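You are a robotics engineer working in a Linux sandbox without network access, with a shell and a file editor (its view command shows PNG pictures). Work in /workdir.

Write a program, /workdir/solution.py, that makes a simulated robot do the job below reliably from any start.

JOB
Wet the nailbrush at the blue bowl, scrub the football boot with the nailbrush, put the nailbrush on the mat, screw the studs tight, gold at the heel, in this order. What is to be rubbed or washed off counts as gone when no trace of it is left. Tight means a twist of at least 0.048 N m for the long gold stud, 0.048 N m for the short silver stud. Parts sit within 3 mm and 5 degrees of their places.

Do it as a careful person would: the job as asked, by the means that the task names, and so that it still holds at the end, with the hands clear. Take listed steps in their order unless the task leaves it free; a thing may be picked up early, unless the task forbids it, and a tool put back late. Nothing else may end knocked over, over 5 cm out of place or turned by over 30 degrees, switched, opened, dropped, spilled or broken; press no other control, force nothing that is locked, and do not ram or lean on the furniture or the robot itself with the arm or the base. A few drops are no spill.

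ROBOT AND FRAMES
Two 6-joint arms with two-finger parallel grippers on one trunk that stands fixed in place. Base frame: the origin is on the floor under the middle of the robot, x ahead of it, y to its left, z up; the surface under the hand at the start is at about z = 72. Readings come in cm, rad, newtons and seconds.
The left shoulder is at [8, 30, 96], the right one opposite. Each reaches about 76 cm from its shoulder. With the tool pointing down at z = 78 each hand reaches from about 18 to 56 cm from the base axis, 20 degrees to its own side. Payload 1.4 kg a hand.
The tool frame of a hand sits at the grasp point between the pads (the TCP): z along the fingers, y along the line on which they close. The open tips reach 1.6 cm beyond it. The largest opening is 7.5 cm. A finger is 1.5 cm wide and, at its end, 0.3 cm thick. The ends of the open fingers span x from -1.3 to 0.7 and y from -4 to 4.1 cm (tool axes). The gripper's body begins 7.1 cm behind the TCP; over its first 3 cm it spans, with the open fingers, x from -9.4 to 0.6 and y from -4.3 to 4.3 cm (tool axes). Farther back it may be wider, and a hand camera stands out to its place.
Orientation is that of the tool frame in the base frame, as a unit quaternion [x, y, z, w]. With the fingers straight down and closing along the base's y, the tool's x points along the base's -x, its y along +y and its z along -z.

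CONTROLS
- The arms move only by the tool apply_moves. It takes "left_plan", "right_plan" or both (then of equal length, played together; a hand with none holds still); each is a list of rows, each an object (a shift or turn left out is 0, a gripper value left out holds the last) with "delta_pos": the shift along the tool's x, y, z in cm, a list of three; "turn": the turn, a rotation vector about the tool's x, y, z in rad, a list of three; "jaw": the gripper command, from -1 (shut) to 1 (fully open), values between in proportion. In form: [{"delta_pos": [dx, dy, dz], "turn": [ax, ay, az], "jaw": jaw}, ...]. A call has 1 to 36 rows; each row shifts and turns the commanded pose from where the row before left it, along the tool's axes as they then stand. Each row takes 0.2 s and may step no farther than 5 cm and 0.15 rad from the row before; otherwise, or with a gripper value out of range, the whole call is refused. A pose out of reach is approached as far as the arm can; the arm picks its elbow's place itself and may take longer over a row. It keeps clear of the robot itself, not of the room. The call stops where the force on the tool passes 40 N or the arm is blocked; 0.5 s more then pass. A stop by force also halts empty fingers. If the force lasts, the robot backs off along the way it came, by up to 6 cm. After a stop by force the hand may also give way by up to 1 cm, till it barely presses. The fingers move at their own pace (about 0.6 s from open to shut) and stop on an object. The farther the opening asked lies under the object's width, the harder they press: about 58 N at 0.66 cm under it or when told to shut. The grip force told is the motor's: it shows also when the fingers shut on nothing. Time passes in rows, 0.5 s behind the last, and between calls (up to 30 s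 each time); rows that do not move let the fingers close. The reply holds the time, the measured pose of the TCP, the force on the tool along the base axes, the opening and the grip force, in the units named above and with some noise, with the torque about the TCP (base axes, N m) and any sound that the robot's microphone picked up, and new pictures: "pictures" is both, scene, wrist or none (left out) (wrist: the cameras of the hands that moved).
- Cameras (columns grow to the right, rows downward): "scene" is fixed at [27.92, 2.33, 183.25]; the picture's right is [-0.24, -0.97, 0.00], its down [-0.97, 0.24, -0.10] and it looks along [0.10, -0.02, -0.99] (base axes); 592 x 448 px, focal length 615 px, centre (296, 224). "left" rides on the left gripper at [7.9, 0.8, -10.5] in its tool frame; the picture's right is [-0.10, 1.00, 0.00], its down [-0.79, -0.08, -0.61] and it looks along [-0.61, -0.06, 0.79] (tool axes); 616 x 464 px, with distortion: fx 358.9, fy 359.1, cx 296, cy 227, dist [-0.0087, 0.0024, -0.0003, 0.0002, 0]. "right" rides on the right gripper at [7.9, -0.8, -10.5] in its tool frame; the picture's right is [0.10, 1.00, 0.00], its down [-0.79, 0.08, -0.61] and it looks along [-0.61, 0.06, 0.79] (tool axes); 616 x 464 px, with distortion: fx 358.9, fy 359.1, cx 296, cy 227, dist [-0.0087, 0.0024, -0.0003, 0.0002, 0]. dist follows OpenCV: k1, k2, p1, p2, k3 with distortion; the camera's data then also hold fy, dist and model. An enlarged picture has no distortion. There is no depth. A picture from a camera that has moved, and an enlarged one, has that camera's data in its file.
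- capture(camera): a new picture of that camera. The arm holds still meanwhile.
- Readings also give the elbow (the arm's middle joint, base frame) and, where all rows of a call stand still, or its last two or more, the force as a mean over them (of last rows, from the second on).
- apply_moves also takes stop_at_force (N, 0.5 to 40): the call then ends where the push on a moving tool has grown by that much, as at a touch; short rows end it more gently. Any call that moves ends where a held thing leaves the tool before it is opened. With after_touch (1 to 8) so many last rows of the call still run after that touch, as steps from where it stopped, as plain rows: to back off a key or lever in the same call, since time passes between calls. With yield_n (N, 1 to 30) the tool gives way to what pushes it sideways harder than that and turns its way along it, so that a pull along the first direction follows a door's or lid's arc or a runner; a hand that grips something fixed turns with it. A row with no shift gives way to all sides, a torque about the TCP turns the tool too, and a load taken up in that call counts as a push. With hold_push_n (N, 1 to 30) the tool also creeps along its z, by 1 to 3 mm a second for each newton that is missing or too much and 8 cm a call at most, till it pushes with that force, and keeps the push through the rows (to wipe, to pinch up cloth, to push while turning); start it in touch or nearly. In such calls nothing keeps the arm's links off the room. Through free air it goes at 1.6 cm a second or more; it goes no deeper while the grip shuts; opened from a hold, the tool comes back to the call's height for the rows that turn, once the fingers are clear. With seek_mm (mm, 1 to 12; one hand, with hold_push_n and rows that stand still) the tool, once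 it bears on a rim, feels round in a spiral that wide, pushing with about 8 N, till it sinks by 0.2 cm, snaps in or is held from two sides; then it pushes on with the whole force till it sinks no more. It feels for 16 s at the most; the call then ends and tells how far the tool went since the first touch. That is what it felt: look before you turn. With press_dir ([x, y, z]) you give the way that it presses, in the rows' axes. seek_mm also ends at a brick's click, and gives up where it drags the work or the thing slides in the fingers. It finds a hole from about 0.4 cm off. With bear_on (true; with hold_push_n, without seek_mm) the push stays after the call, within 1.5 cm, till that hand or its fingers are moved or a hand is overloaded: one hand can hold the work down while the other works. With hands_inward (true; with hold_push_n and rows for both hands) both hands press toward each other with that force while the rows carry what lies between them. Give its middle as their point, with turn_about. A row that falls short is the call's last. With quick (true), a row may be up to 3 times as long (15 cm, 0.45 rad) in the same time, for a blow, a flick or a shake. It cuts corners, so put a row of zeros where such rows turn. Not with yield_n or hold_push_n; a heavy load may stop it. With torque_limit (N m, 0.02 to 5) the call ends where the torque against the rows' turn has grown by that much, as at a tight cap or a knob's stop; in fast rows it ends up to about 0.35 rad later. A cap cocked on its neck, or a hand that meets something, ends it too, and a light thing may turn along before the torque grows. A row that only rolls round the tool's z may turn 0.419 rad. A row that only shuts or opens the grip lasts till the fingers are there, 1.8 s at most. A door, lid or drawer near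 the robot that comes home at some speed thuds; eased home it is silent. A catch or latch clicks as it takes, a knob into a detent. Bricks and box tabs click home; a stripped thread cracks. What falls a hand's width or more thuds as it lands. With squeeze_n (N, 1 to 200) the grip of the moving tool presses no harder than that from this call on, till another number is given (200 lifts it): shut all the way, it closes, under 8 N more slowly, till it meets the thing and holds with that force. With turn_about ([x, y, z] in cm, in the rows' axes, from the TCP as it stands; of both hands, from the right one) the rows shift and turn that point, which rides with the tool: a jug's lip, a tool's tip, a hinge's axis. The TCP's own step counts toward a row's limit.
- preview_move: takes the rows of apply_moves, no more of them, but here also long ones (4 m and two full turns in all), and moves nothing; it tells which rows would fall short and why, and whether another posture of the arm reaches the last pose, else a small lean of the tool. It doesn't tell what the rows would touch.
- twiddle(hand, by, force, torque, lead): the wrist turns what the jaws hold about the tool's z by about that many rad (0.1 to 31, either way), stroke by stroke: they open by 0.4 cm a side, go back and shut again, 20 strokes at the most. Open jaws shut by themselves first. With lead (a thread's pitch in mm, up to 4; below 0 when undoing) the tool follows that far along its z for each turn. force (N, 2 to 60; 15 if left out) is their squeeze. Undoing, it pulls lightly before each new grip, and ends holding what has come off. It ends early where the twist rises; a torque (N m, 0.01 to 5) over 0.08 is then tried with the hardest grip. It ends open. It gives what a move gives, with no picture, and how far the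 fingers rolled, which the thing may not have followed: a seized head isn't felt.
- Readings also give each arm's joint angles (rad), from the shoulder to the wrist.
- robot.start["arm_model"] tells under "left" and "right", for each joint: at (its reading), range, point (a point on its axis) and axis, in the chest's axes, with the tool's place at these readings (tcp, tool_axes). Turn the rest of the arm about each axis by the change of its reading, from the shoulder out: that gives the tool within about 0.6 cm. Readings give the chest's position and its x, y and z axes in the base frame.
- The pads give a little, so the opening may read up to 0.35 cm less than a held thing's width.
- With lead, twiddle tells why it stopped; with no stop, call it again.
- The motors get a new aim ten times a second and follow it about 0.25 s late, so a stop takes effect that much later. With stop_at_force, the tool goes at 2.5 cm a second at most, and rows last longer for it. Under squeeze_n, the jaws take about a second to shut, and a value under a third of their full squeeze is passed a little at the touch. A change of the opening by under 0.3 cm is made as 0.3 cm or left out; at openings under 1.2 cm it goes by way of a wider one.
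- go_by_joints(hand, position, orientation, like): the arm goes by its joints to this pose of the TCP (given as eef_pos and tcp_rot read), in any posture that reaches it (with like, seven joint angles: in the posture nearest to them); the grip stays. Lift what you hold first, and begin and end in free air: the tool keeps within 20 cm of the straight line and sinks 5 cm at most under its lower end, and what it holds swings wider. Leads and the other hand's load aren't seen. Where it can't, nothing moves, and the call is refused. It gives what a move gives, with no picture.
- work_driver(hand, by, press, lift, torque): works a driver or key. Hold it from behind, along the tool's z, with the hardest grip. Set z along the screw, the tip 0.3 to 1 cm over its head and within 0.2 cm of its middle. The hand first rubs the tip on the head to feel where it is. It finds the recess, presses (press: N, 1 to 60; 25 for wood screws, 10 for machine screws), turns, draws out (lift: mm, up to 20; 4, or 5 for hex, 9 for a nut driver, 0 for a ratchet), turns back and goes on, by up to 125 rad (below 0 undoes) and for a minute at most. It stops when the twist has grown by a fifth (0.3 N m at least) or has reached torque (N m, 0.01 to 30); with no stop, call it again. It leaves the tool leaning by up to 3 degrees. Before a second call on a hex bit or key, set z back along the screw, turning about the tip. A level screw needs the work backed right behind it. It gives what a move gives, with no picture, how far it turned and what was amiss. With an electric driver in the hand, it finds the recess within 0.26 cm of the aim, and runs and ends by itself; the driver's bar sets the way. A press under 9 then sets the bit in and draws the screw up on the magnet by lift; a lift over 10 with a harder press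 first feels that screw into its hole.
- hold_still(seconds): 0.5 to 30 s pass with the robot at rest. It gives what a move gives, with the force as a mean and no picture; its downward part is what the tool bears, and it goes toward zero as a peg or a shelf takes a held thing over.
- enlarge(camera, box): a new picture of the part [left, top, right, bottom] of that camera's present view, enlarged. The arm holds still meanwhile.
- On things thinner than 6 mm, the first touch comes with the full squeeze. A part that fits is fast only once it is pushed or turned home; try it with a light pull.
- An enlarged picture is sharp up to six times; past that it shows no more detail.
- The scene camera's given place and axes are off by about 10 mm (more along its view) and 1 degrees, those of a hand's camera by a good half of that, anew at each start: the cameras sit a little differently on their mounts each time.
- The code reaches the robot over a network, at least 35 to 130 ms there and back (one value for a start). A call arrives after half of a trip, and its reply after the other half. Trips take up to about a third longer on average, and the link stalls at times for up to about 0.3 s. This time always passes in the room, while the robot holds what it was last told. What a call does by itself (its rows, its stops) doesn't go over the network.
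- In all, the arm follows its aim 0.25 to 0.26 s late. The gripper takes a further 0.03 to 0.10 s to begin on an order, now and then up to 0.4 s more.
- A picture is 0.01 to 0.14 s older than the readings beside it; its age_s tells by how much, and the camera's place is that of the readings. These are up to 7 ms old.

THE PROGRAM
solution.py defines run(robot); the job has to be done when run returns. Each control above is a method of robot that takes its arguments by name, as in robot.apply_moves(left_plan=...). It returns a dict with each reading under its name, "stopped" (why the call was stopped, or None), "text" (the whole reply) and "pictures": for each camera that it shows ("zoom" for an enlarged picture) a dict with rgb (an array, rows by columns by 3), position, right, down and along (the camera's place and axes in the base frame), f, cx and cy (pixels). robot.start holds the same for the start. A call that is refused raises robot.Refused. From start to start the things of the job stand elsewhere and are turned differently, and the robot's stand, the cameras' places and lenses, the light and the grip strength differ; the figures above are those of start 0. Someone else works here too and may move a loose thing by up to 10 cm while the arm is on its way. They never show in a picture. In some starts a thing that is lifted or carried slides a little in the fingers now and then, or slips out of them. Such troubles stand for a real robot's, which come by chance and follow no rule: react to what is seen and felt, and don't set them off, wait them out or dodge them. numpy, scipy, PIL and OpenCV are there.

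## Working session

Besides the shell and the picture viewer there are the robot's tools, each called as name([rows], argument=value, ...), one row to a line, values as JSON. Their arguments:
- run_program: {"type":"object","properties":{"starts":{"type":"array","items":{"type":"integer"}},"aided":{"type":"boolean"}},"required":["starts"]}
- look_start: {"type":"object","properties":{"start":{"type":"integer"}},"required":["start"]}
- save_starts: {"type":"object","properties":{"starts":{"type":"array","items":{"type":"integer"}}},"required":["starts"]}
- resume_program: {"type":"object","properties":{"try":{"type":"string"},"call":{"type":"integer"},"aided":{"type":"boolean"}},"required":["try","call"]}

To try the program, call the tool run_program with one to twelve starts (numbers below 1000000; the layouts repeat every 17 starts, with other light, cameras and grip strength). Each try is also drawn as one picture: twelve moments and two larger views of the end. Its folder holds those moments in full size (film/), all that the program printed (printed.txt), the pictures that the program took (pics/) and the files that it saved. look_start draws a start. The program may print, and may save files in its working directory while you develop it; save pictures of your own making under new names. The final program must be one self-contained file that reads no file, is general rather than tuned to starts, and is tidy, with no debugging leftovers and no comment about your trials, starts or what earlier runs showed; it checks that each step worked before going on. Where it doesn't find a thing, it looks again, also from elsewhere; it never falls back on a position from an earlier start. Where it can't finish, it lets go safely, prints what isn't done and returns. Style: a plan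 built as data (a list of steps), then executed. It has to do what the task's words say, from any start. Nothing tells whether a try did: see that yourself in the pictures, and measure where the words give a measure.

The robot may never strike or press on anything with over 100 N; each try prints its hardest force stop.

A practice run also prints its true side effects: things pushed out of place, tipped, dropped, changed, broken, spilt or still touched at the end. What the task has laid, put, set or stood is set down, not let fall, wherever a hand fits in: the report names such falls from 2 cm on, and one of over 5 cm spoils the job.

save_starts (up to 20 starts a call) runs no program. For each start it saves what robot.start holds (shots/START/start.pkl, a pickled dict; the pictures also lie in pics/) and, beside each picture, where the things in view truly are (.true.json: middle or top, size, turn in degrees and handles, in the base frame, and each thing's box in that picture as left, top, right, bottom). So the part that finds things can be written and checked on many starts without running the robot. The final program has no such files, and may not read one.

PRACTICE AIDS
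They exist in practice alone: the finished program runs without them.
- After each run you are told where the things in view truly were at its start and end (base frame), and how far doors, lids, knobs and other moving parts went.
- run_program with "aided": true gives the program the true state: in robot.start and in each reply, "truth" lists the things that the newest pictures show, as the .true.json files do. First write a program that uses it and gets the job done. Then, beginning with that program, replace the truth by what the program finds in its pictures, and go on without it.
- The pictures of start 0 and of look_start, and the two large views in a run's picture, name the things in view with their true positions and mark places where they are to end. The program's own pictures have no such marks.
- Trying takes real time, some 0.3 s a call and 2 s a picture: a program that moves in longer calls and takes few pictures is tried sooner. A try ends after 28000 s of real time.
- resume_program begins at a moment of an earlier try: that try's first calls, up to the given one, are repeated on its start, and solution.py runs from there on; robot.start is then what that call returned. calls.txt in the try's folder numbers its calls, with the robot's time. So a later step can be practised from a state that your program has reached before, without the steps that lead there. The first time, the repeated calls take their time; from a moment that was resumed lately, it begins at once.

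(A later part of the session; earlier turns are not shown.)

```bash
cd /workdir; cat src/p7_wash.py
```

```text
# ---------------------------------------------------------------- washing

PINCH = np.array([0, 0, 0.8])             # the point between the pads that goes to the middle of the brush's back
DIP = 3.5                                 # how far the bristles go below the rim
SOLE_LANES, SOLE_ENDS = (0.0, 1.0, -1.0), (-10.2, 11.7)
SCRUB_FORCE, SCRUB_DRAG = 3.0, 0.4        # N, and the share of it that moves the brush along


def standing_brush(foot, yaw, pitch=0.0):
    R = spin(UP, yaw) @ spin((0, 1, 0), pitch)
    return Brush(foot + BRUSH[2] * R[:, 2], R)


def raised(pose, height, up=UP):
    return pose[0] + height * up, pose[1]


def brush_grips(brush):
    """Tool poses that take a brush from above, each with its drawback: across its back, or from back to bristles."""
    if abs(brush.R[2, 1]) > abs(brush.axis[2]):
        up, centre, rises = brush.R[:, 1], brush.p - BRUSH[2] / 2 * brush.axis, (0.2, 0.7)
    else:
        up, centre, rises = brush.axis, brush.middle, (-0.15,) if brush.axis[2] > 0 else (0.2, 0.6)
    up = up * np.sign(up[2])
    for end, lean, shift, rise in itertools.product((1, -1), np.arange(-10, 61, 5) * DEG, (0, -1.5, -3), rises):
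        along = end * brush.R[:, 0]
        R = np.array([along, np.cross(up, along), up]).T @ attitude(0, lean)
        yield (centre + rise * up + shift * along - R @ PINCH, R), -0.25 * shift + 1.2 * max(0, abs(lean - 0.65) - 0.15) + rise - rises[0]


def squared(held):
    """A brush in the tool's frame as the shut jaws leave it; held across its back, with its x pointing away from the wrist."""
    across = np.array([0, 1.0, 0])
    if abs(held.axis[1]) > 0.7:
        along, axis = unit(held.R[:, 0] * (1 - across)), across * np.sign(held.axis[1])
        return held.placed(held.p * (1 - across) + BRUSH[2] / 2 * axis, np.array([along, np.cross(axis, along), axis]).T)
    axis = unit(held.axis * (1 - across))
    return held.placed(held.p * (1 - across), np.array([np.cross(across, axis), across, axis]).T)


def usable(held):
    """Whether a brush is held with its bristles free and away from the hand."""
    return held.axis[2] < -0.1


def firm(held):
    """Whether the pads still cover enough of the brush's back."""
    return (PINCH - held.middle) @ held.axis < 0.4


class Washer(Surveyor):
    """Wets the brush, scrubs the sole and puts the brush away."""

    def __init__(self, robot):
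        super().__init__(robot)
        self.known = {}

    # -- plans

    def best_setting(self, arm, held, places, lift, opening=BRUSH[1], skip=()):
        """Of some (brush, drawback) pairs the one that an arm reaches with most ease, and that ease."""
        skip = (self.scene.brush, *skip)
        poses = [held.holder(brush) for brush, _ in places]
        room = np.min([self.scene.room(arm, [raised(pose, up) for pose in poses], opening, skip) for up in (-0.3, lift)], 0)
        ease = np.where(room > 0.15, np.minimum(room, 1.2) + 2 - [drawback for _, drawback in places], -1.0)
        return places[ease.argmax()][0], ease.max()

    def dips(self, arm):
        bowl = self.scene.bowl
        for turn, pitch in itertools.product(np.arange(-45, 46, 15) * DEG, np.array([0, -5, -10, 5]) * DEG):
            brush = standing_brush(bowl.p - DIP * UP, heading(bowl.p - arm.base) + turn, pitch)
            yield brush.placed(brush.p + (bowl.p - brush.middle) * [1, 1, 0], brush.R), 0.2 * abs(turn) + 6 * abs(pitch)

    def stows(self, arm):
        mat = self.scene.mat
        for turn, along in itertools.product(np.arange(-180, 180, 10) * DEG, np.arange(-4, 4.1, 1.0)):
            reach = abs(spin(UP, turn)[:2, :2]) @ BRUSH[:2] / 2 + [abs(along), 0]
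            yield (standing_brush(mat.p + along * mat.R[:, 0], heading(mat.R[:, 0]) + turn),
                   0.15 * abs(along) + 0.6 * np.clip(reach + 1.0 - MAT / 2, 0, None).sum())

    def lanes(self, arm, held):
        """The heading at which an arm scrubs the whole sole with most ease, and that ease."""
        boot = self.scene.boot
        ends = boot.world([(x, y, 0) for x in SOLE_LANES[1:] for y in SOLE_ENDS])
        yaws = heading(boot.p - arm.base) + np.arange(-60, 61, 10) * DEG
        poses = [raised(held.holder(standing_brush(end, yaw)), up) for yaw in yaws for end in ends for up in (-0.3, 2.5)]
        room = self.scene.room(arm, poses, BRUSH[1], (self.scene.brush,)).reshape(len(yaws), -1).min(1)
        ease = np.where(room > 0.15, np.minimum(room, 1.2) + 2 - 0.5 * abs(np.sin(yaws - boot.yaw)), -1.0)
        return yaws[ease.argmax()], ease.max()

    def ease(self, arm, held, use):
        """How well a grip serves a use: one of the arm's own, or (the arm to take over, its uses)."""
        if use == "pass":
            return self.best_pass(arm, held)[0]
        if use == "dip":
            return self.best_setting(arm, held, list(self.dips(arm)), 7)[1]
        if use == "stow":
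            return self.best_setting(arm, held, list(self.stows(arm)), 3, 6.0)[1]
        if use == "scrub":
            return self.lanes(arm, held)[1]
        return self.best_setting(arm, held, self.relays(*use), 3, 6.0)[1]

    def best_grip(self, arm, brush, uses):
        """The grip (pose and opening) on a brush that serves some uses best, and how well."""
        grips, best = list(brush_grips(brush)), (None, -1.0)
        for opening in (FULL_OPENING, 5.4):
            room = np.min([self.scene.room(arm, [raised(pose, up) for pose, _ in grips], min(opening, 7.0), (self.scene.brush,))
                           for up in (0, 2, 4)], 0)
            worth = np.where(room > 0.15, np.minimum(room, 1.2) + 2 - [drawback for _, drawback in grips], -1.0)
            for i in np.argsort(-worth):
                if worth[i] <= max(best[1], 0):
                    break
                held, ease = squared(brush.seen_from(grips[i][0])), worth[i]
                for use in uses if usable(held) else ["pass"]:
                    if ease > best[1]:
                        key = arm.side, use, *np.round(np.r_[held.p, held.axis], 1)
                            self.known[key] = self.ease(arm, held, use)
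                        ease = min(ease, self.known[key] - grips[i][1])
                best = max(best, ((grips[i][0], opening), ease), key=lambda b: b[1])
            if best[1] > 0:
                break
        return best

    def best_pass(self, giver, held):
        """How the other hand best takes a brush over in the air: the ease, the brush there, and the brush in that hand."""
        taker, scene, model = self.other(giver), self.scene, standing_brush(np.zeros(3), 0.0)
        giving, spheres = held.holder(model), np.vstack([hand_spheres(width, taker.mount[0][1]) for width in (BRUSH[1], 6.5)])
        solids = hand_solids(giving, BRUSH[1]) + hand_solids(giving, 5.5) + wrist_solids(giving)
        grips = []
        for (p, R), drawback in brush_grips(model):
            gap = min((solid_distance(p + up * UP + spheres[:, :3] @ R.T, solids) - spheres[:, 3]).min() for up in (0, 3))
            grips += [((p, R), min(gap, 1.2) + 2 - drawback)] if gap > 0.4 else []
        angles = np.arange(-180, 180, 22.5) * DEG
        turns = (spin(UP, angles)[:, None, None] @ spin((0, 1, 0), [-0.5, 0, 0.5])[:, None] @ spin((1, 0, 0), angles)).reshape(-1, 3, 3)
        places = scene.boot.world(list(itertools.product((-15, -7, 1), (-30, -22, -14, -6), (-3, 3, 9))))
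        places, turns = np.repeat(places, len(turns), 0), np.tile(turns, (len(places), 1, 1))

        def postures(arm, pose, chosen):
            return arm.joints(places[chosen] + turns[chosen] @ pose[0], turns[chosen] @ pose[1])

        def roomy(arm, poses, chosen):
            for pose in poses:
                chosen = chosen[arm.chain.margin(postures(arm, pose, chosen)) > 0.06]
            return chosen

        best = -1.0, None, None
        reached = roomy(giver, (giving, raised(giving, -6, giving[1][:, 2])), np.arange(len(places)))
        for grip, worth in sorted(grips, key=lambda grip: -grip[1])[:12:2]:
            chosen = roomy(taker, (grip, raised(grip, 4)), reached) if worth > best[0] else []
            if len(chosen):
                chosen = chosen[np.argsort(places[chosen, 2], kind="stable")][::1 + len(chosen) // 200]
                mine, theirs = postures(giver, giving, chosen), postures(taker, grip, chosen)
                links = giver.chain.forward(mine)[2][:, 2:, None] - taker.chain.forward(theirs)[2][:, None, 2:]
                room = np.min([scene.clearance(giver, mine, 5.5, held, (scene.brush,)) - 2, scene.clearance(taker, theirs, 6.5, None, (scene.brush,)) - 2,
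                               np.linalg.norm(links, axis=3).min((1, 2)) - 20], 0)
                margin = np.minimum(giver.chain.margin(mine), taker.chain.margin(theirs))
                ease = np.where(room > 0, worth - 0.04 * (places[chosen, 2] - scene.table - 11) - 3 * np.clip(0.2 - margin, 0, 1), -1.0)
                i = chosen[ease.argmax()]
                best = max(best, (ease.max(), model.carried((places[i], turns[i])), model.seen_from(grip)), key=lambda b: b[0])
        return best

    def relays(self, taker, uses):
        """Places on the sole, or else on the mat, from which an arm can take the brush over for its uses."""
        if (taker, uses) not in self.known:
            scene, places = self.scene, []
            feet = [(scene.boot.world([0, y, 0]), 0.0) for y in (-8, -5)]
            feet += [(scene.mat.p + y * scene.mat.R[:, 0], 0.5) for y in (-3, 0, 3)]
            for (foot, drawback), yaw in itertools.product(feet, np.arange(-90, 90, 15) * DEG):
                brush = standing_brush(foot, yaw)
                ease = self.best_grip(taker, brush, uses)[1]
                places += [(standing_brush(foot, yaw + end), 3.2 - ease + drawback if ease > 0 else 9) for end in (0, np.pi)]
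            self.known[taker, uses] = places
        return self.known[taker, uses]

    # -- handling

    def lost_brush(self, arm):
        """Whether the brush has left a hand; if so, take it to lie below and get the hand out of the way."""
        if not isinstance(arm.held, Brush) or abs(arm.opening - BRUSH[1]) < 0.6:
            return False
        brush, arm.held, self.scene.searched = arm.load(), None, False
        self.scene.brush = standing_brush(np.r_[brush.middle[:2], self.scene.ground(brush.middle)], heading(brush.R[:, 0]))
        arm.set_opening(5.4)
        arm.rise(np.clip(self.scene.brush.p[2] + 6 - arm.pose()[0][2], 0.5, 6))
        return True

    def feel_brush(self, arm):
        """Make sure that the brush is still in the hand, and see how it has turned or slid there; the picture."""
        view = arm.view(self.robot.capture(camera=arm.side)["pictures"][arm.side])
        if self.lost_brush(arm):
            raise Trouble("the brush left the hand")
        (p, R), guess, closing = arm.pose(), arm.load(), abs(arm.held.R[1]) > 0.7
        silhouettes = [Silhouette(view, guess.middle, radius=12)]
        seen, slid = (fit_brush(guess, silhouettes, np.r_[np.where(closing, 0.02, slide), np.where(closing, 0.1, 0.003)], p + R @ PINCH)
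                      for slide in (0.005, 0.3))
        seen = slid if slid.score > seen.score + 0.02 else seen
        self.scene.brush, arm.held = None, squared(seen.seen_from(arm.pose())) if seen.score > 0.5 else arm.held
        return view

    def grasp_brush(self, arm, pose, opening, up=UP):
        """Come down on the brush along a direction, and shut the jaws on it."""
        scene, held = self.scene, self.scene.brush.seen_from(pose)
        arm.set_opening(opening)
        scene.travel(arm, raised(pose, 4, up))
        for height in (0.8, 0):
            if not self.see_brush(arm) or np.linalg.norm(held.holder(scene.brush)[0] - pose[0]) > 2.5:
                raise Trouble("the brush is not where it was")
            arm.line(raised(held.holder(scene.brush), height, up), step=1.2)
        self.see_brush(arm)
        arm.set_opening(0, rest=6, squeeze_n=60)
        if abs(arm.opening - BRUSH[1]) > 0.6:
            arm.set_opening(opening, rest=4)
            arm.line(raised(arm.pose(), 4, up), step=1.2)
            raise Trouble("the jaws missed the brush")
        arm.held, scene.brush = squared(scene.brush.seen_from(arm.pose())), None

    def take_brush(self, arm, grip):
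        self.grasp_brush(arm, *grip)
        arm.rise(3)
        self.feel_brush(arm)

    def pass_brush(self, giver):
        """Have the other hand take a brush that is held the wrong way round."""
        taker, scene = self.other(giver), self.scene
        _, brush, held = self.best_pass(giver, giver.held)
        if brush is None:
            raise Trouble("the brush cannot be passed from hand to hand")
        self.park(taker)
        scene.travel(giver, giver.held.holder(brush))
        giver.relax()
        self.feel_brush(giver)
        scene.brush = giver.load()
        self.grasp_brush(taker, held.holder(scene.brush), 6.5, scene.brush.axis)
        giver.held = None
        giver.set_opening(5.5, rest=4)
        giver.line(raised(giver.pose(), -6, giver.pose()[1][:, 2]), step=1.2)
        self.park(giver)

    def set_brush(self, arm, place):
        self.scene.travel(arm, raised(arm.held.holder(place), 3))
        self.feel_brush(arm)
        arm.line(raised(arm.held.holder(place), -0.6), step=0.8, rest=2)
        arm.relax()
        brush, arm.held = arm.load(), None
        self.scene.brush = standing_brush(np.r_[brush.foot[:2], place.foot[2]], heading(brush.R[:, 0]))
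        arm.set_opening(6.0, rest=3)
        arm.rise(4)
        arm.set_opening(FULL_OPENING)

    def pick_brush(self, choices):
        """Find the brush and take it by the first of some choices that can be had: a hand, and lists of uses for its grip."""
        scene = self.scene

        def choose():
            for hand, wanted in choices:
                grips = [self.best_grip(hand, scene.brush, uses) for uses in wanted]
                grip, ease = grips[0] if grips[0][1] > max(0, grips[-1][1] - 0.6) else grips[-1]
                if ease > 0:
                    return hand, grip
            return (self.left if scene.brush.p[1] > 0 else self.right), None

        looker = choose()[0]
        self.find_brush(looker)
        if not scene.searched and scene.brush.p[2] < scene.boot.p[2] and box_distance(scene.boot.local(scene.brush.middle), *STUD_AREA) < 5:
            self.survey()
            looker = None
        hand, grip = choose()
        if hand is not looker:
            self.find_brush(hand)
            hand, grip = choose()
        if grip is None:
            raise Trouble("the brush cannot be taken")
        self.park(self.other(hand))
        self.take_brush(hand, grip)

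    def hold_brush(self, arm, use, wish=()):
        """Get the brush into a hand in a grip that serves a use, and if it can be, a further one."""
        other, options, relay = self.other(arm), [(use, *wish), (use,)], [((arm, (use,)),)]
        for _ in range(8):
            holder = arm if arm.held else other if other.held else None
            if holder is None:
                self.pick_brush([(arm, options), (other, relay), (arm, relay)])
                continue
            self.feel_brush(holder)
            if not usable(holder.held):
                self.pass_brush(holder)
                continue
            if holder is arm and firm(arm.held) and self.ease(arm, arm.held, use) > 0:
                return
            choices = [self.best_setting(holder, holder.held, self.relays(arm, uses), 3, 6.0) for uses in options]
            place, ease = choices[0] if choices[0][1] > choices[1][1] - 0.6 else choices[1]
            if ease <= 0:
                raise Trouble("there is no place to pass the brush on")
            self.park(self.other(holder))
            self.set_brush(holder, place)
        raise Trouble("no grip on the brush will serve")

    # -- steps

    def wet_brush(self):
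        arm, scene = self.right, self.scene
        if not self.left.held:
            self.locate(arm, "bowl")
        self.hold_brush(arm, "dip", [(self.left, ("scrub",))])
        self.park(self.left)
        place = self.best_setting(arm, arm.held, list(self.dips(arm)), 7)[0]
        for height in (7.5, 4.5):
            bowl = scene.bowl.p
            scene.travel(arm, raised(arm.held.holder(place), height))
            dry = self.feel_brush(arm)
            dry.solids.append(arm.load().solid())
            if not self.see_bowl(dry, 1.0) or np.linalg.norm(scene.bowl.p - bowl) > 2.5:
                raise Trouble("the bowl is not where it was")
            place = place.placed(place.p + scene.bowl.p - bowl, place.R)
        pose, before = arm.held.holder(place), bristle_tone(dry, arm.load())
        for depth in (0, 0.4):
            arm.line(raised(pose, 4), step=1)
            arm.settle(raised(pose, 4), PINCH, (0.15, 0.15, 0.3), tries=2)
            arm.line(raised(pose, -depth), step=0.6, rest=12)
            under = scene.bowl.p[2] - arm.load().foot[2] > DIP - 0.3
            arm.line(raised(pose, 4.5), step=0.6, rest=12)
            if bristle_tone(self.feel_brush(arm), arm.load()) < 0.85 * before or (under and depth):
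                return
        raise Trouble("the bristles did not get wet")

    def mud_left(self, arm):
        """Area (square cm) of the sole that looks stained from every side; a shadow moves with the hand."""
        boot, grain = self.scene.boot, 0.1
        local = np.stack(np.meshgrid(np.arange(-5.5, 5.5, grain), np.arange(-12, 12.5, grain), [0], indexing="ij"), -1)[:, :, 0]
        bare = (sole_distance(local[..., 0], local[..., 1]) < -1.1) & (np.linalg.norm(local[..., None, :] - SOCKETS, axis=-1).min(-1) > 1.3)
        points, stained, used = boot.world(local), bare.copy(), []
        while len(used) < 4 and stained.sum() > 10:
            doubtful = points[stained][::1 + stained.sum() // 150]
            shown = self.visit(arm, doubtful, (22, 27, 33), used)
            part = doubtful[shown] if shown.any() else doubtful
            view = arm.zoom((part.min(0) + part.max(0)) / 2, 1.4 * np.linalg.norm(np.ptp(part, axis=0)) + 8)
            seen = view.shows(points.reshape(-1, 3), [arm.load().solid()]).reshape(bare.shape)
            seen = (bare & ndimage.binary_erosion(seen, iterations=7, border_value=1)).astype(np.float32)
            tone = np.log(view.colours(points, grain).mean(-1) + 5)
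            tone = cv2.GaussianBlur(tone * seen, (0, 0), 2) / np.maximum(cv2.GaussianBlur(seen, (0, 0), 2), 1e-6)
            clean = cv2.erode(cv2.dilate(tone * seen, np.ones((31, 31))) + 9 * (1 - seen), np.ones((31, 31)))
            stained &= (seen == 0) | (clean - tone > 0.03)
        return stained.sum() * grain ** 2

    def scrub_round(self, arm, force):
        self.hold_brush(arm, "scrub", ["stow"])
        self.park(self.right)
        boot, yaw = self.scene.boot, self.lanes(arm, arm.held)[0]

        def at(x, y, height=0.0):
            return raised(arm.held.holder(standing_brush(boot.world([x, y, 0]), yaw)), height)

        self.scene.travel(arm, at(0, 0, 2.5))
        self.feel_brush(arm)
        if not firm(arm.held):
            raise Trouble("the brush has slid in the fingers")
        arm.resync()
        poses = between(arm.pose(), at(0, 0), 0.8)
        forces = [np.zeros(3)] * len(poses)
        for x, y in [*itertools.product(SOLE_LANES * 3, SOLE_ENDS), (0, 0)]:
            stroke = between(poses[-1], at(x, y), 2.2)
            forces += [force * (SCRUB_DRAG * unit(stroke[-1][0] - poses[-1][0]) - UP)] * len(stroke)
            poses += stroke
        arm.push(poses + between(poses[-1], at(0, 0, 2.5), 0.9), forces + [np.zeros(3)] * 4, arm.held.foot)
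        self.feel_brush(arm)

    def scrub(self):
        """Scrub till no mud shows, and one round more; wet the brush again if the mud stays."""
        arm, force, mud = self.left, SCRUB_FORCE, np.inf
        for _ in range(5):
            self.scrub_round(arm, force)
            before, mud = mud, self.mud_left(arm)
            if mud <= 0.1:
                return self.scrub_round(arm, force)
            if mud > 0.6 * before:
                force = min(1.2 * force, 1.45 * SCRUB_FORCE)
        self.wet_brush()
        raise Trouble("some mud is left")

    def stow_brush(self):
        arm = self.left if self.left.held and self.ease(self.left, self.left.held, "stow") > 2 else self.right
        self.hold_brush(arm, "stow")
        self.locate(arm, "mat")
        self.set_brush(arm, self.best_setting(arm, arm.held, list(self.stows(arm)), 3, 6.0)[0])
        if not self.brush_on_mat(arm):
            raise Trouble("the brush is not on the mat")

    def brush_on_mat(self, arm):
        self.find_brush(arm)
        brush, mat = self.scene.brush, self.scene.mat
        return rectangle(MAT)(*((brush.spheres()[:, :3] - mat.p) @ mat.R).T[:2]).max() <= 0

    def check_brush(self):
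        """See that the brush still lies on the mat, and put it back if it does not."""
        if not (self.left.held or self.right.held):
            self.locate(self.right, "mat")
            if self.brush_on_mat(self.right):
                return
        self.stow_brush()


def bristle_tone(view, brush):
    """Brightness of the bristles at the near end of a held brush, against that of its back."""
    def tone(low, high):
        y, z = np.meshgrid(np.linspace(-1, 1, 60), np.linspace(low, high, 20))
        return np.percentile(view.colours(brush.p + np.stack([0 * y - 4.7, y, z], -1) @ brush.R.T, 0.02)[..., 0], 70)

    return tone(-3.1, -2.4) / tone(-1.3, -0.6)
```

```bash
cd /workdir; cat src/p8_fit.py
```

```text
# ---------------------------------------------------------------- handling a stud

WASHER_TOP = 0.07                         # above the sole
PITCH = 0.08
GRIP = np.array([0.22, 0.0, 1.32])        # where a leaning hand takes the hexagon, tool frame
ROUND_STUD = 3.1                          # opening that clears the hexagon's corners
# Ways to take a stud, for open and for narrow places: opening, least gap, and grip points with their drawbacks.
TAKES = [(ROUND_STUD, 0.1, [(GRIP, 0.0), ((-0.15, 0, 1.35), 0.1), ((0.33, 0, 1.45), 0.3)]),
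         (2.55, -0.1, [(GRIP, 0.6), ((-0.15, 0, 1.35), 0.7), ((-0.5, 0, 1.35), 0.9), ((0.3, 0, 1.48), 1.0), ((-0.3, 0, 1.48), 1.1)])]
STROKE = 122 * DEG
UNFIT = 5.0                               # drawback of a grip that cannot start the thread


def hand_heading(R):
    return heading(R[..., 1]) - np.pi / 2


def hand_lean(held):
    """Lean of a hand that holds a stud upright."""
    return np.arctan2(-held.axis[..., 0], -held.axis[..., 2])


def holding_axes(held, yaw, tilt=0.0):
    """Tool axes at a heading that hold a stud with its cone tilted forward by an angle."""
    sideways = unit(np.array([0, 1.0, 0]) - held.axis * held.axis[1])
    return spin(UP, yaw) @ spin((0, 1, 0), tilt) @ np.array([np.cross(sideways, held.axis), sideways, held.axis])


def upright(held, tip, yaw):
    """Tool pose at a heading that holds a stud upright with its pin's end at a point."""
    R = holding_axes(held, yaw)
    return tip - R @ held.tip, R


def leaning(point, yaw, lean, grip=GRIP):
    R = attitude(yaw, lean)
    return point - R @ grip, R


def stud_grips(stud, points):
    """Tool poses that take a stud's hexagon between nearly level jaws, each with its drawback."""
    leans = [attitude(0, lean) for lean in np.arange(-35, 51, 5) * DEG]
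    for k, across in enumerate(level(np.arange(12) * 30 * DEG) @ stud.R.T):
        if abs(across[2]) < 0.35:
            forward = unit(np.cross(across, UP))
            axes = np.array([forward, across, np.cross(forward, across)]).T
            for R, (point, drawback) in itertools.product(axes @ leans, points):
                yield (stud.middle - R @ point, R), drawback + 0.5 * (k % 2 == 0)


def arc(pose_at, start, end, step=0.135):
    return [pose_at(yaw) for yaw in np.linspace(start, end, 2 + int(abs(end - start) / step))[1:]]


class Fitter(Washer):
    """Finds the studs, starts them in their sockets and screws them tight, all with the left hand."""

    def __init__(self, robot):
        super().__init__(robot)
        self.tight, self.tried = set(), []

    # -- plans

    def swing(self, point, pose_at, skip=()):
        """The range of headings round a point, a stroke wide at the most, through which the hand turns freely."""
        arm, straight = self.left, heading(point - self.left.base)
        yaws = straight + np.arange(-99, 100, 3) * DEG
        free = self.scene.room(arm, [pose_at(yaw) for yaw in yaws], ROUND_STUD, skip) > 0.02
        labels, count = ndimage.label(free)
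        if not count:
            return straight, straight
        low, high = yaws[labels == np.bincount(labels)[1:].argmax() + 1][[0, -1]]
        half = min(STROKE, high - low) / 2
        middle = np.clip(straight, low + half, high - half)
        return middle - half, middle + half

    def heading_near(self, yaw):
        """The hand's present heading, counted within half a turn of a given one."""
        return yaw + wrap(hand_heading(self.left.pose()[1]) - yaw)

    def above(self, pose, height):
        """A pose higher up, and drawn back as far as the arm's reach asks."""
        arm = self.left
        poses = [(pose[0] + height * (UP - back * level(hand_heading(pose[1]))), pose[1]) for back in (0, 0.3, 0.6, 1.0)]
        return poses[np.minimum(arm.chain.margin(arm.joints(*stack(poses))), 0.04).argmax()]

    def start_drawback(self, socket, held):
        """How badly a grip on a stud serves for starting it in a socket."""
        lean, (x, _, z) = hand_lean(held), held.middle
        if not (24 * DEG < lean < 54 * DEG and abs(held.axis[1]) < 0.3 and -0.65 < x < 0.6 and z < 1.72):
            return UNFIT + abs(wrap(lean - 42 * DEG))
        key = socket, len(self.scene.studs), round(lean / DEG / 2), tuple(np.round([x, z, held.axis[1]], 1))
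            seat = self.scene.boot.sockets[socket]
            self.known[key] = np.ptp(self.swing(seat, lambda yaw: upright(held, seat, yaw)))
        return 3 * (STROKE - self.known[key]) + 3 * abs(lean - 43 * DEG) if self.known[key] > 64 * DEG else UNFIT + 0.3

    def best_take(self, stud, socket):
        """The least drawback at which a stud can be taken, and the pose and opening for it."""
        arm, best = self.left, (np.inf, None, None)
        for opening, gap, points in TAKES:
            poses, drawbacks = zip(*stud_grips(stud, points))
            places, axes = stack(poses)
            room, free = np.full(len(poses), np.inf), np.arange(len(poses))
            for up, width in ((0, opening), (1.2, opening), (2.6, opening), (0, FLATS)):
                if len(free):
                    room[free] = np.minimum(room[free], self.scene.room(arm, [raised(poses[i], up) for i in free], width, (stud,)))
                    free = free[room[free] > gap]
            eyes = places + axes @ arm.mount[0]
            blind = np.mean([np.any([hidden(eyes, stud.middle + up * UP, solid) for solid in self.scene.solids(stud)], 0)
                             for up in (-0.3, 0.1, 0.5)], 0)
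            for i in free:
                drawback = drawbacks[i] + 2 * blind[i] + 0.25 / (room[i] + 0.15) + self.start_drawback(socket, stud.seen_from(poses[i]))
                drawback += 0.3 * wrap(hand_heading(axes[i]) - heading(stud.p - arm.base)) ** 2
                drawback += 0.6 * sum(np.linalg.norm(p - places[i]) < 1.5 and np.trace(R.T @ axes[i]) > 2.85 for p, R in self.tried)
                best = min(best, (drawback, poses[i], opening), key=lambda b: b[0])
            if best[0] < 10:
                break
        return best

    def best_lay(self, socket):
        """Where and how to put the held stud down so that it can be taken better."""
        arm, scene, options = self.left, self.scene, []
        held, cone = arm.held, 109 if arm.held.kind == "gold" else 120
        for tilt, turn in itertools.product((0, 40, -40, 90, -90, cone, -cone), np.arange(-90, 91, 30) * DEG):
            for place in scene.boot.world(list(itertools.product((-21.5, -16, -8.5), range(-18, 19, 6), [BOARD]))):
                stud = held.carried((np.zeros(3), holding_axes(held, heading(place - arm.base) + turn, tilt * DEG)))
                stud.p = stud.p + (place - stud.middle) * [1, 1, 0] + (scene.ground(place) - stud.hull()[:, 2].min()) * UP
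                if all(np.linalg.norm(other.p - stud.p) > 4.5 for other in scene.studs):
                    options.append((stud, abs(tilt) / 40 + 0.3 * (scene.ground(place) == scene.table)))
        studs, drawbacks = zip(*options)
        room = np.min([scene.room(arm, [raised(held.holder(stud), up) for stud in studs], ROUND_STUD) for up in (0, 2.6)], 0)
        drawbacks = np.where(room > 0.05, drawbacks + 0.1 / (abs(room) + 0.05), np.inf)
        tried = [i for i in np.argsort(drawbacks + 0.01 * np.sin(np.arange(len(studs))))[:30] if room[i] > 0.05]
        if not tried:
            raise Trouble("there is no place to put the stud down")
        return studs[min(tried, key=lambda i: 0.3 * drawbacks[i] + self.best_take(studs[i], socket)[0])]

    # -- handling

    def feel_stud(self, span=0.8):
        """Make sure that the stud is still in the hand and see how it sits there; the picture."""
        arm = self.left
        if arm.opening < 0.25:
            arm.held, self.scene.searched = None, False
            raise Trouble("the stud left the hand")
        seen, sketch = self.watch(arm.load(), span)
        if seen.score < 0.4:
            held = arm.held
            turns = [from_vector(np.array(v) * DEG) for v in itertools.product((-20, 0, 20), (-40, -20, 0, 20, 40), (-20, 0, 20))]
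            guesses = [held.placed(held.middle - R @ held.R @ held.CENTRE, R @ held.R).carried(arm.pose()) for R in turns]
            seen = max(seen, best_match(sketch, guesses, 1.0, 10), key=lambda stud: stud.score)
        if seen.score > SEEN:
            arm.held = seen.seen_from(arm.pose())
        return sketch

    def take_stud(self, stud, grip, opening):
        arm, scene = self.left, self.scene
        self.tried.append(grip)
        arm.set_opening(opening)
        scene.travel(arm, raised(grip, 2.6))
        arm.resync()
        arm.relax()
        wanted, seen = stud.seen_from(grip), named_like(self.examine(stud.middle, stud, 1.2), stud)
        if seen.score < SEEN:
            scene.searched = False
            raise Trouble("the stud is not where it was")
        same = np.linalg.norm(seen.middle - stud.middle) < 1.0 and np.linalg.norm(to_vector(seen.R @ stud.R.T)) < 10 * DEG
        stud.p, stud.R, stud.sureness = seen.p, seen.R, 0.0
        if not same:
            return self.rest(stud)
        arm.line(raised(wanted.holder(stud), 0.2), step=0.7)
        for attempt in range(6):
            arm.settle(wanted.holder(stud), wanted.middle, (0.12, 0.025, 0.12), arm.pose()[1], tries=3)
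            arm.relax()
            seen = self.watch(stud)[0]
            if seen.score < SEEN or np.linalg.norm(to_vector(seen.R @ stud.R.T)) > 14 * DEG:
                if attempt:
                    arm.rise(2.6)
                    return self.rest(stud)
                continue
            stud.p, stud.R, stud.sureness = seen.p, seen.R, seen.sureness
            miss = stud.seen_from(arm.pose()).middle - wanted.middle
            if abs(miss[1]) < 0.035 + 0.01 * attempt and np.linalg.norm(miss) < 0.16:
                break
        held = stud.seen_from(arm.pose())
        arm.set_opening(0, rest=9, squeeze_n=6)
        if 1.3 < arm.opening < 2.2:
            scene.studs.remove(stud)
            arm.held = held
            arm.set_opening(0, rest=3, squeeze_n=40)
        else:
            arm.set_opening(opening, rest=4)
        self.debug('taken')
        arm.rise(3, step=0.8)

    def lay_stud(self, place):
        arm = self.left
        self.scene.travel(arm, raised(arm.held.holder(place), 2.6))
        self.feel_stud()
        pose = named_like(arm.held.carried(arm.pose()), place).seen_from(arm.pose()).holder(place)
        arm.line(raised(pose, 0.5), step=0.7)
        arm.line(raised(pose, -0.25), step=0.15, rest=2)
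        arm.relax()
        self.scene.studs.append(self.rest(arm.load()))
        arm.held = None
        arm.set_opening(ROUND_STUD, rest=6)
        arm.rise(2.6, step=0.7)

    def fetch(self, socket):
        """Get a stud of the right kind into the hand in a grip that can start it, by way of other grips if need be."""
        arm, scene = self.left, self.scene
        for _ in range(12):
            if arm.held:
                self.feel_stud()
                if arm.held.kind == KINDS[socket] and self.start_drawback(socket, arm.held) < UNFIT:
                    return
                self.lay_stud(self.best_lay(socket))
            if not scene.searched:
                self.survey()
            if socket in self.screwed:
                return
            takes = [(*self.best_take(stud, socket), stud) for stud in scene.studs
                     if stud.kind == KINDS[socket] and stud not in self.screwed.values()]
            _, grip, opening, stud = min(takes, key=lambda take: take[0] - 20 * (take[3].p[2] > scene.boot.p[2]), default=[None] * 4)
            if grip is None:
                scene.searched = False
                raise Trouble(f"no {KINDS[socket]} stud can be taken")
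            self.take_stud(stud, grip, opening)
        raise Trouble("the stud cannot be brought upright")

    # -- screwing

    def find_seat(self, socket, sketch, near, span=0.3):
        """The middle of a socket's washer in a picture, and how well it was seen."""
        shifts = np.arange(-span, span + 0.01, 0.1)
        washer = search(Rings(near, WASHER), [sketch], shifts, loose=(0.6, 0.003), reach=0.07)
        return washer.p, washer.score

    def start_thread(self, socket):
        """Set the held stud on a socket and turn it till its thread has caught."""
        arm, scene = self.left, self.scene
        seat = self.seats.get(socket, scene.boot.sockets[socket] + WASHER_TOP * UP)
        high = self.swing(seat, lambda yaw: upright(arm.held, seat, yaw))[1]
        scene.travel(arm, self.above(upright(arm.held, seat, high), 4))
        arm.resync()
        arm.relax()
        self.feel_stud()
        found, score = self.find_seat(socket, self.close_up(seat, 3.5), seat)
        if score < 0.28:
            found, score = self.find_seat(socket, self.close_up(seat, 6), seat, 1.2)
        if score < 0.22:
            self.seats.pop(socket, None)
            raise Trouble("the socket was not made out")
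        self.seats[socket] = seat = found
        for offset in (0, 0, 0.14, -0.14, 0.28, -0.28):
            if self.start_drawback(socket, arm.held) >= UNFIT:
                raise Trouble("the stud has slid in the fingers")
            high = self.swing(seat, lambda yaw: upright(arm.held, seat, yaw))[1]
            arm.follow(arc(lambda yaw: upright(arm.held, seat + 0.9 * UP, yaw), self.heading_near(high), high), rest=0)
            arm.line(upright(arm.held, seat + 0.35 * UP, high), step=0.7)
            for attempt in range(5):
                arm.relax()
                sketch = self.feel_stud(0.4)
                sketch.view.solids.append(arm.load().solid())
                (found, score), side = self.find_seat(socket, sketch, seat), unit(np.cross(seat - sketch.view.p, UP))
                if score > 0.25 and abs((found - seat) @ side) < 0.3:
                    seat = seat + 0.8 * side * ((found - seat) @ side)
                aim = seat + offset * np.cross(UP, side)
                if np.linalg.norm((arm.load().tip - aim)[:2]) < 0.06 + 0.01 * attempt:
                    break
                arm.settle(upright(arm.held, aim + 0.28 * UP, high), arm.held.tip, (0.04, 0.04, 0.15), tries=4)
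            if self.first_turn(socket, aim, high):
                return
        arm.rise(3)
        raise Trouble("the thread did not catch")

    def first_turn(self, socket, aim, high):
        """Press the stud down, turn it and pull lightly. Unless it then comes up, let go of it and say so."""
        arm, caught = self.left, True
        low = self.swing(aim, lambda yaw: upright(arm.held, aim - 0.2 * UP, yaw))[0]
        poses = [upright(arm.held, aim - depth * UP, high) for depth in (-0.05, 0.1, 0.25, 0.4, 0.4)]
        aims = arm.aims(arm.joints(*stack(poses + arc(lambda yaw: upright(arm.held, aim - 0.35 * UP, yaw), high, low, 0.1))))
        try:
            arm.send(aims + aims[-1:])
            self.debug('first turn %.0f %.0f' % (high / DEG, low / DEG))
            pressed = arm.load().tip[2]
            for _ in range(2):
                arm.rise(0.7, step=0.2)
                self.debug('pulled')
            self.feel_stud()
            caught = arm.load().tip[2] < pressed + 0.55
        finally:
            if caught and arm.held:
                self.screwed[socket], arm.held = arm.load(), None
                self.scene.studs.append(self.screwed[socket])
                arm.relax()
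                arm.set_opening(ROUND_STUD, rest=3)
                arm.rise(2.6, step=0.7)
        return caught

    def follow_stud(self, socket, span=0.5):
        """See how far a started stud has come, and how it is turned."""
        stud = self.screwed[socket]
        stud.R = spin(UP, heading(stud.R[:, 0]))
        seen = self.watch(stud, span, (0, -20, 20))[0]
        if seen.score < SEEN or seen.tilt > 8 * DEG or np.linalg.norm(seen.p - stud.p) > span + 0.4:
            return False
        stud.p, stud.R = seen.p, spin(UP, heading(seen.R[:, 0]))
        return True

    def run_down(self, socket):
        """Turn a started stud stroke by stroke till it stands so fast that it forces the jaws apart."""
        arm, stud, seat = self.left, self.screwed[socket], self.seats[socket]
        swings = [(lean, *self.swing(seat, lambda yaw: leaning(seat + 0.6 * UP, yaw, lean), (stud,)))
                  for lean in np.array([50, 45, 40, 35, 53]) * DEG]
        lean, low, high = max(swings, key=lambda s: round(s[2] - s[1], 1))
        if high - low < 62 * DEG:
            raise Trouble("the hand has no room to turn the stud")

        def at(yaw, up=0.0):
            return leaning(np.r_[stud.p[:2], max(stud.middle[2], seat[2] + 0.6) + up], yaw, lean)

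        def start():
            return high - (high + 2 * DEG - heading(stud.R[:, 0])) % (60 * DEG) + 2 * DEG

        def take(look):
            arm.follow(arc(lambda yaw: at(yaw, 0.2), self.heading_near(low), start()), rest=int(look))
            if look and self.follow_stud(socket):
                arm.follow(arc(lambda yaw: at(yaw, 0.1), self.heading_near(low), start()), rest=0)
            arm.follow([at(start())] * 7, rest=0, jaws=[arm.jaw] + [-1.0] * 6, squeeze_n=25)
            self.debug('shut')
            return arm.opening

        def turn(end, step, **options):
            try:
                arm.follow(arc(at, start(), end, step), **options)
                self.debug('turned')
                return arm.opening
            finally:
                stud.R = spin(UP, hand_heading(arm.pose()[1]))
                arm.jaw = 2 * ROUND_STUD / FULL_OPENING - 1
                arm.relax(2)

        def strokes(count):
            """Whether that many strokes go without a rise of the twist."""
            askew = False
            try:
                for stroke in range(count):
                    askew = abs(take(stroke % 4 == 0 or askew) - FLATS + 0.08) > 0.08
                    stud.p = stud.p - PITCH * (start() - low) / (2 * np.pi) * UP
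                    turn(low, 0.135, torque_limit=0.15)
            except Stopped:
                return False
            return True

        seated, spun = None, False
        for turns in (6.5, 2, 2, 6.5, 2, 2):
            self.scene.travel(arm, self.above(at(start()), 2.6))
            arm.resync()
            if not self.follow_stud(socket, 0.9):
                arm.line(self.above(at(low + 10 * DEG), 2.6))
                if not self.follow_stud(socket, 0.9):
                    del self.screwed[socket]
                    self.scene.searched = False
                    raise Trouble("the stud does not stand in its socket")
            seated = seated or max(seat[2] + 0.25, stud.p[2] - 0.25)
            if spun and stud.p[2] > seated + 0.1:
                del self.screwed[socket]
                raise Trouble("the stud turns without going down")
            arm.line(self.above(at(start()), 2.6))
            arm.line(at(start(), 0.2), step=0.7)
            if stud.p[2] < seated:
                shut = take(True)
                if turn(start() - 27 * DEG, 0.05, rest=2) > shut + 0.1 and shut > FLATS - 0.2:
                    self.tight.add(socket)
                    return arm.rise(3, step=0.7)
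            spun = strokes(round(turns * 6 / (np.degrees(high - low) // 60))) and turns > 6
            arm.back_off()
        raise Trouble("the stud does not get tight")

    def screw_in(self, socket):
        if socket not in self.screwed:
            self.fetch(socket)
        if socket not in self.screwed:
            self.start_thread(socket)
        if socket not in self.tight:
            self.run_down(socket)
```

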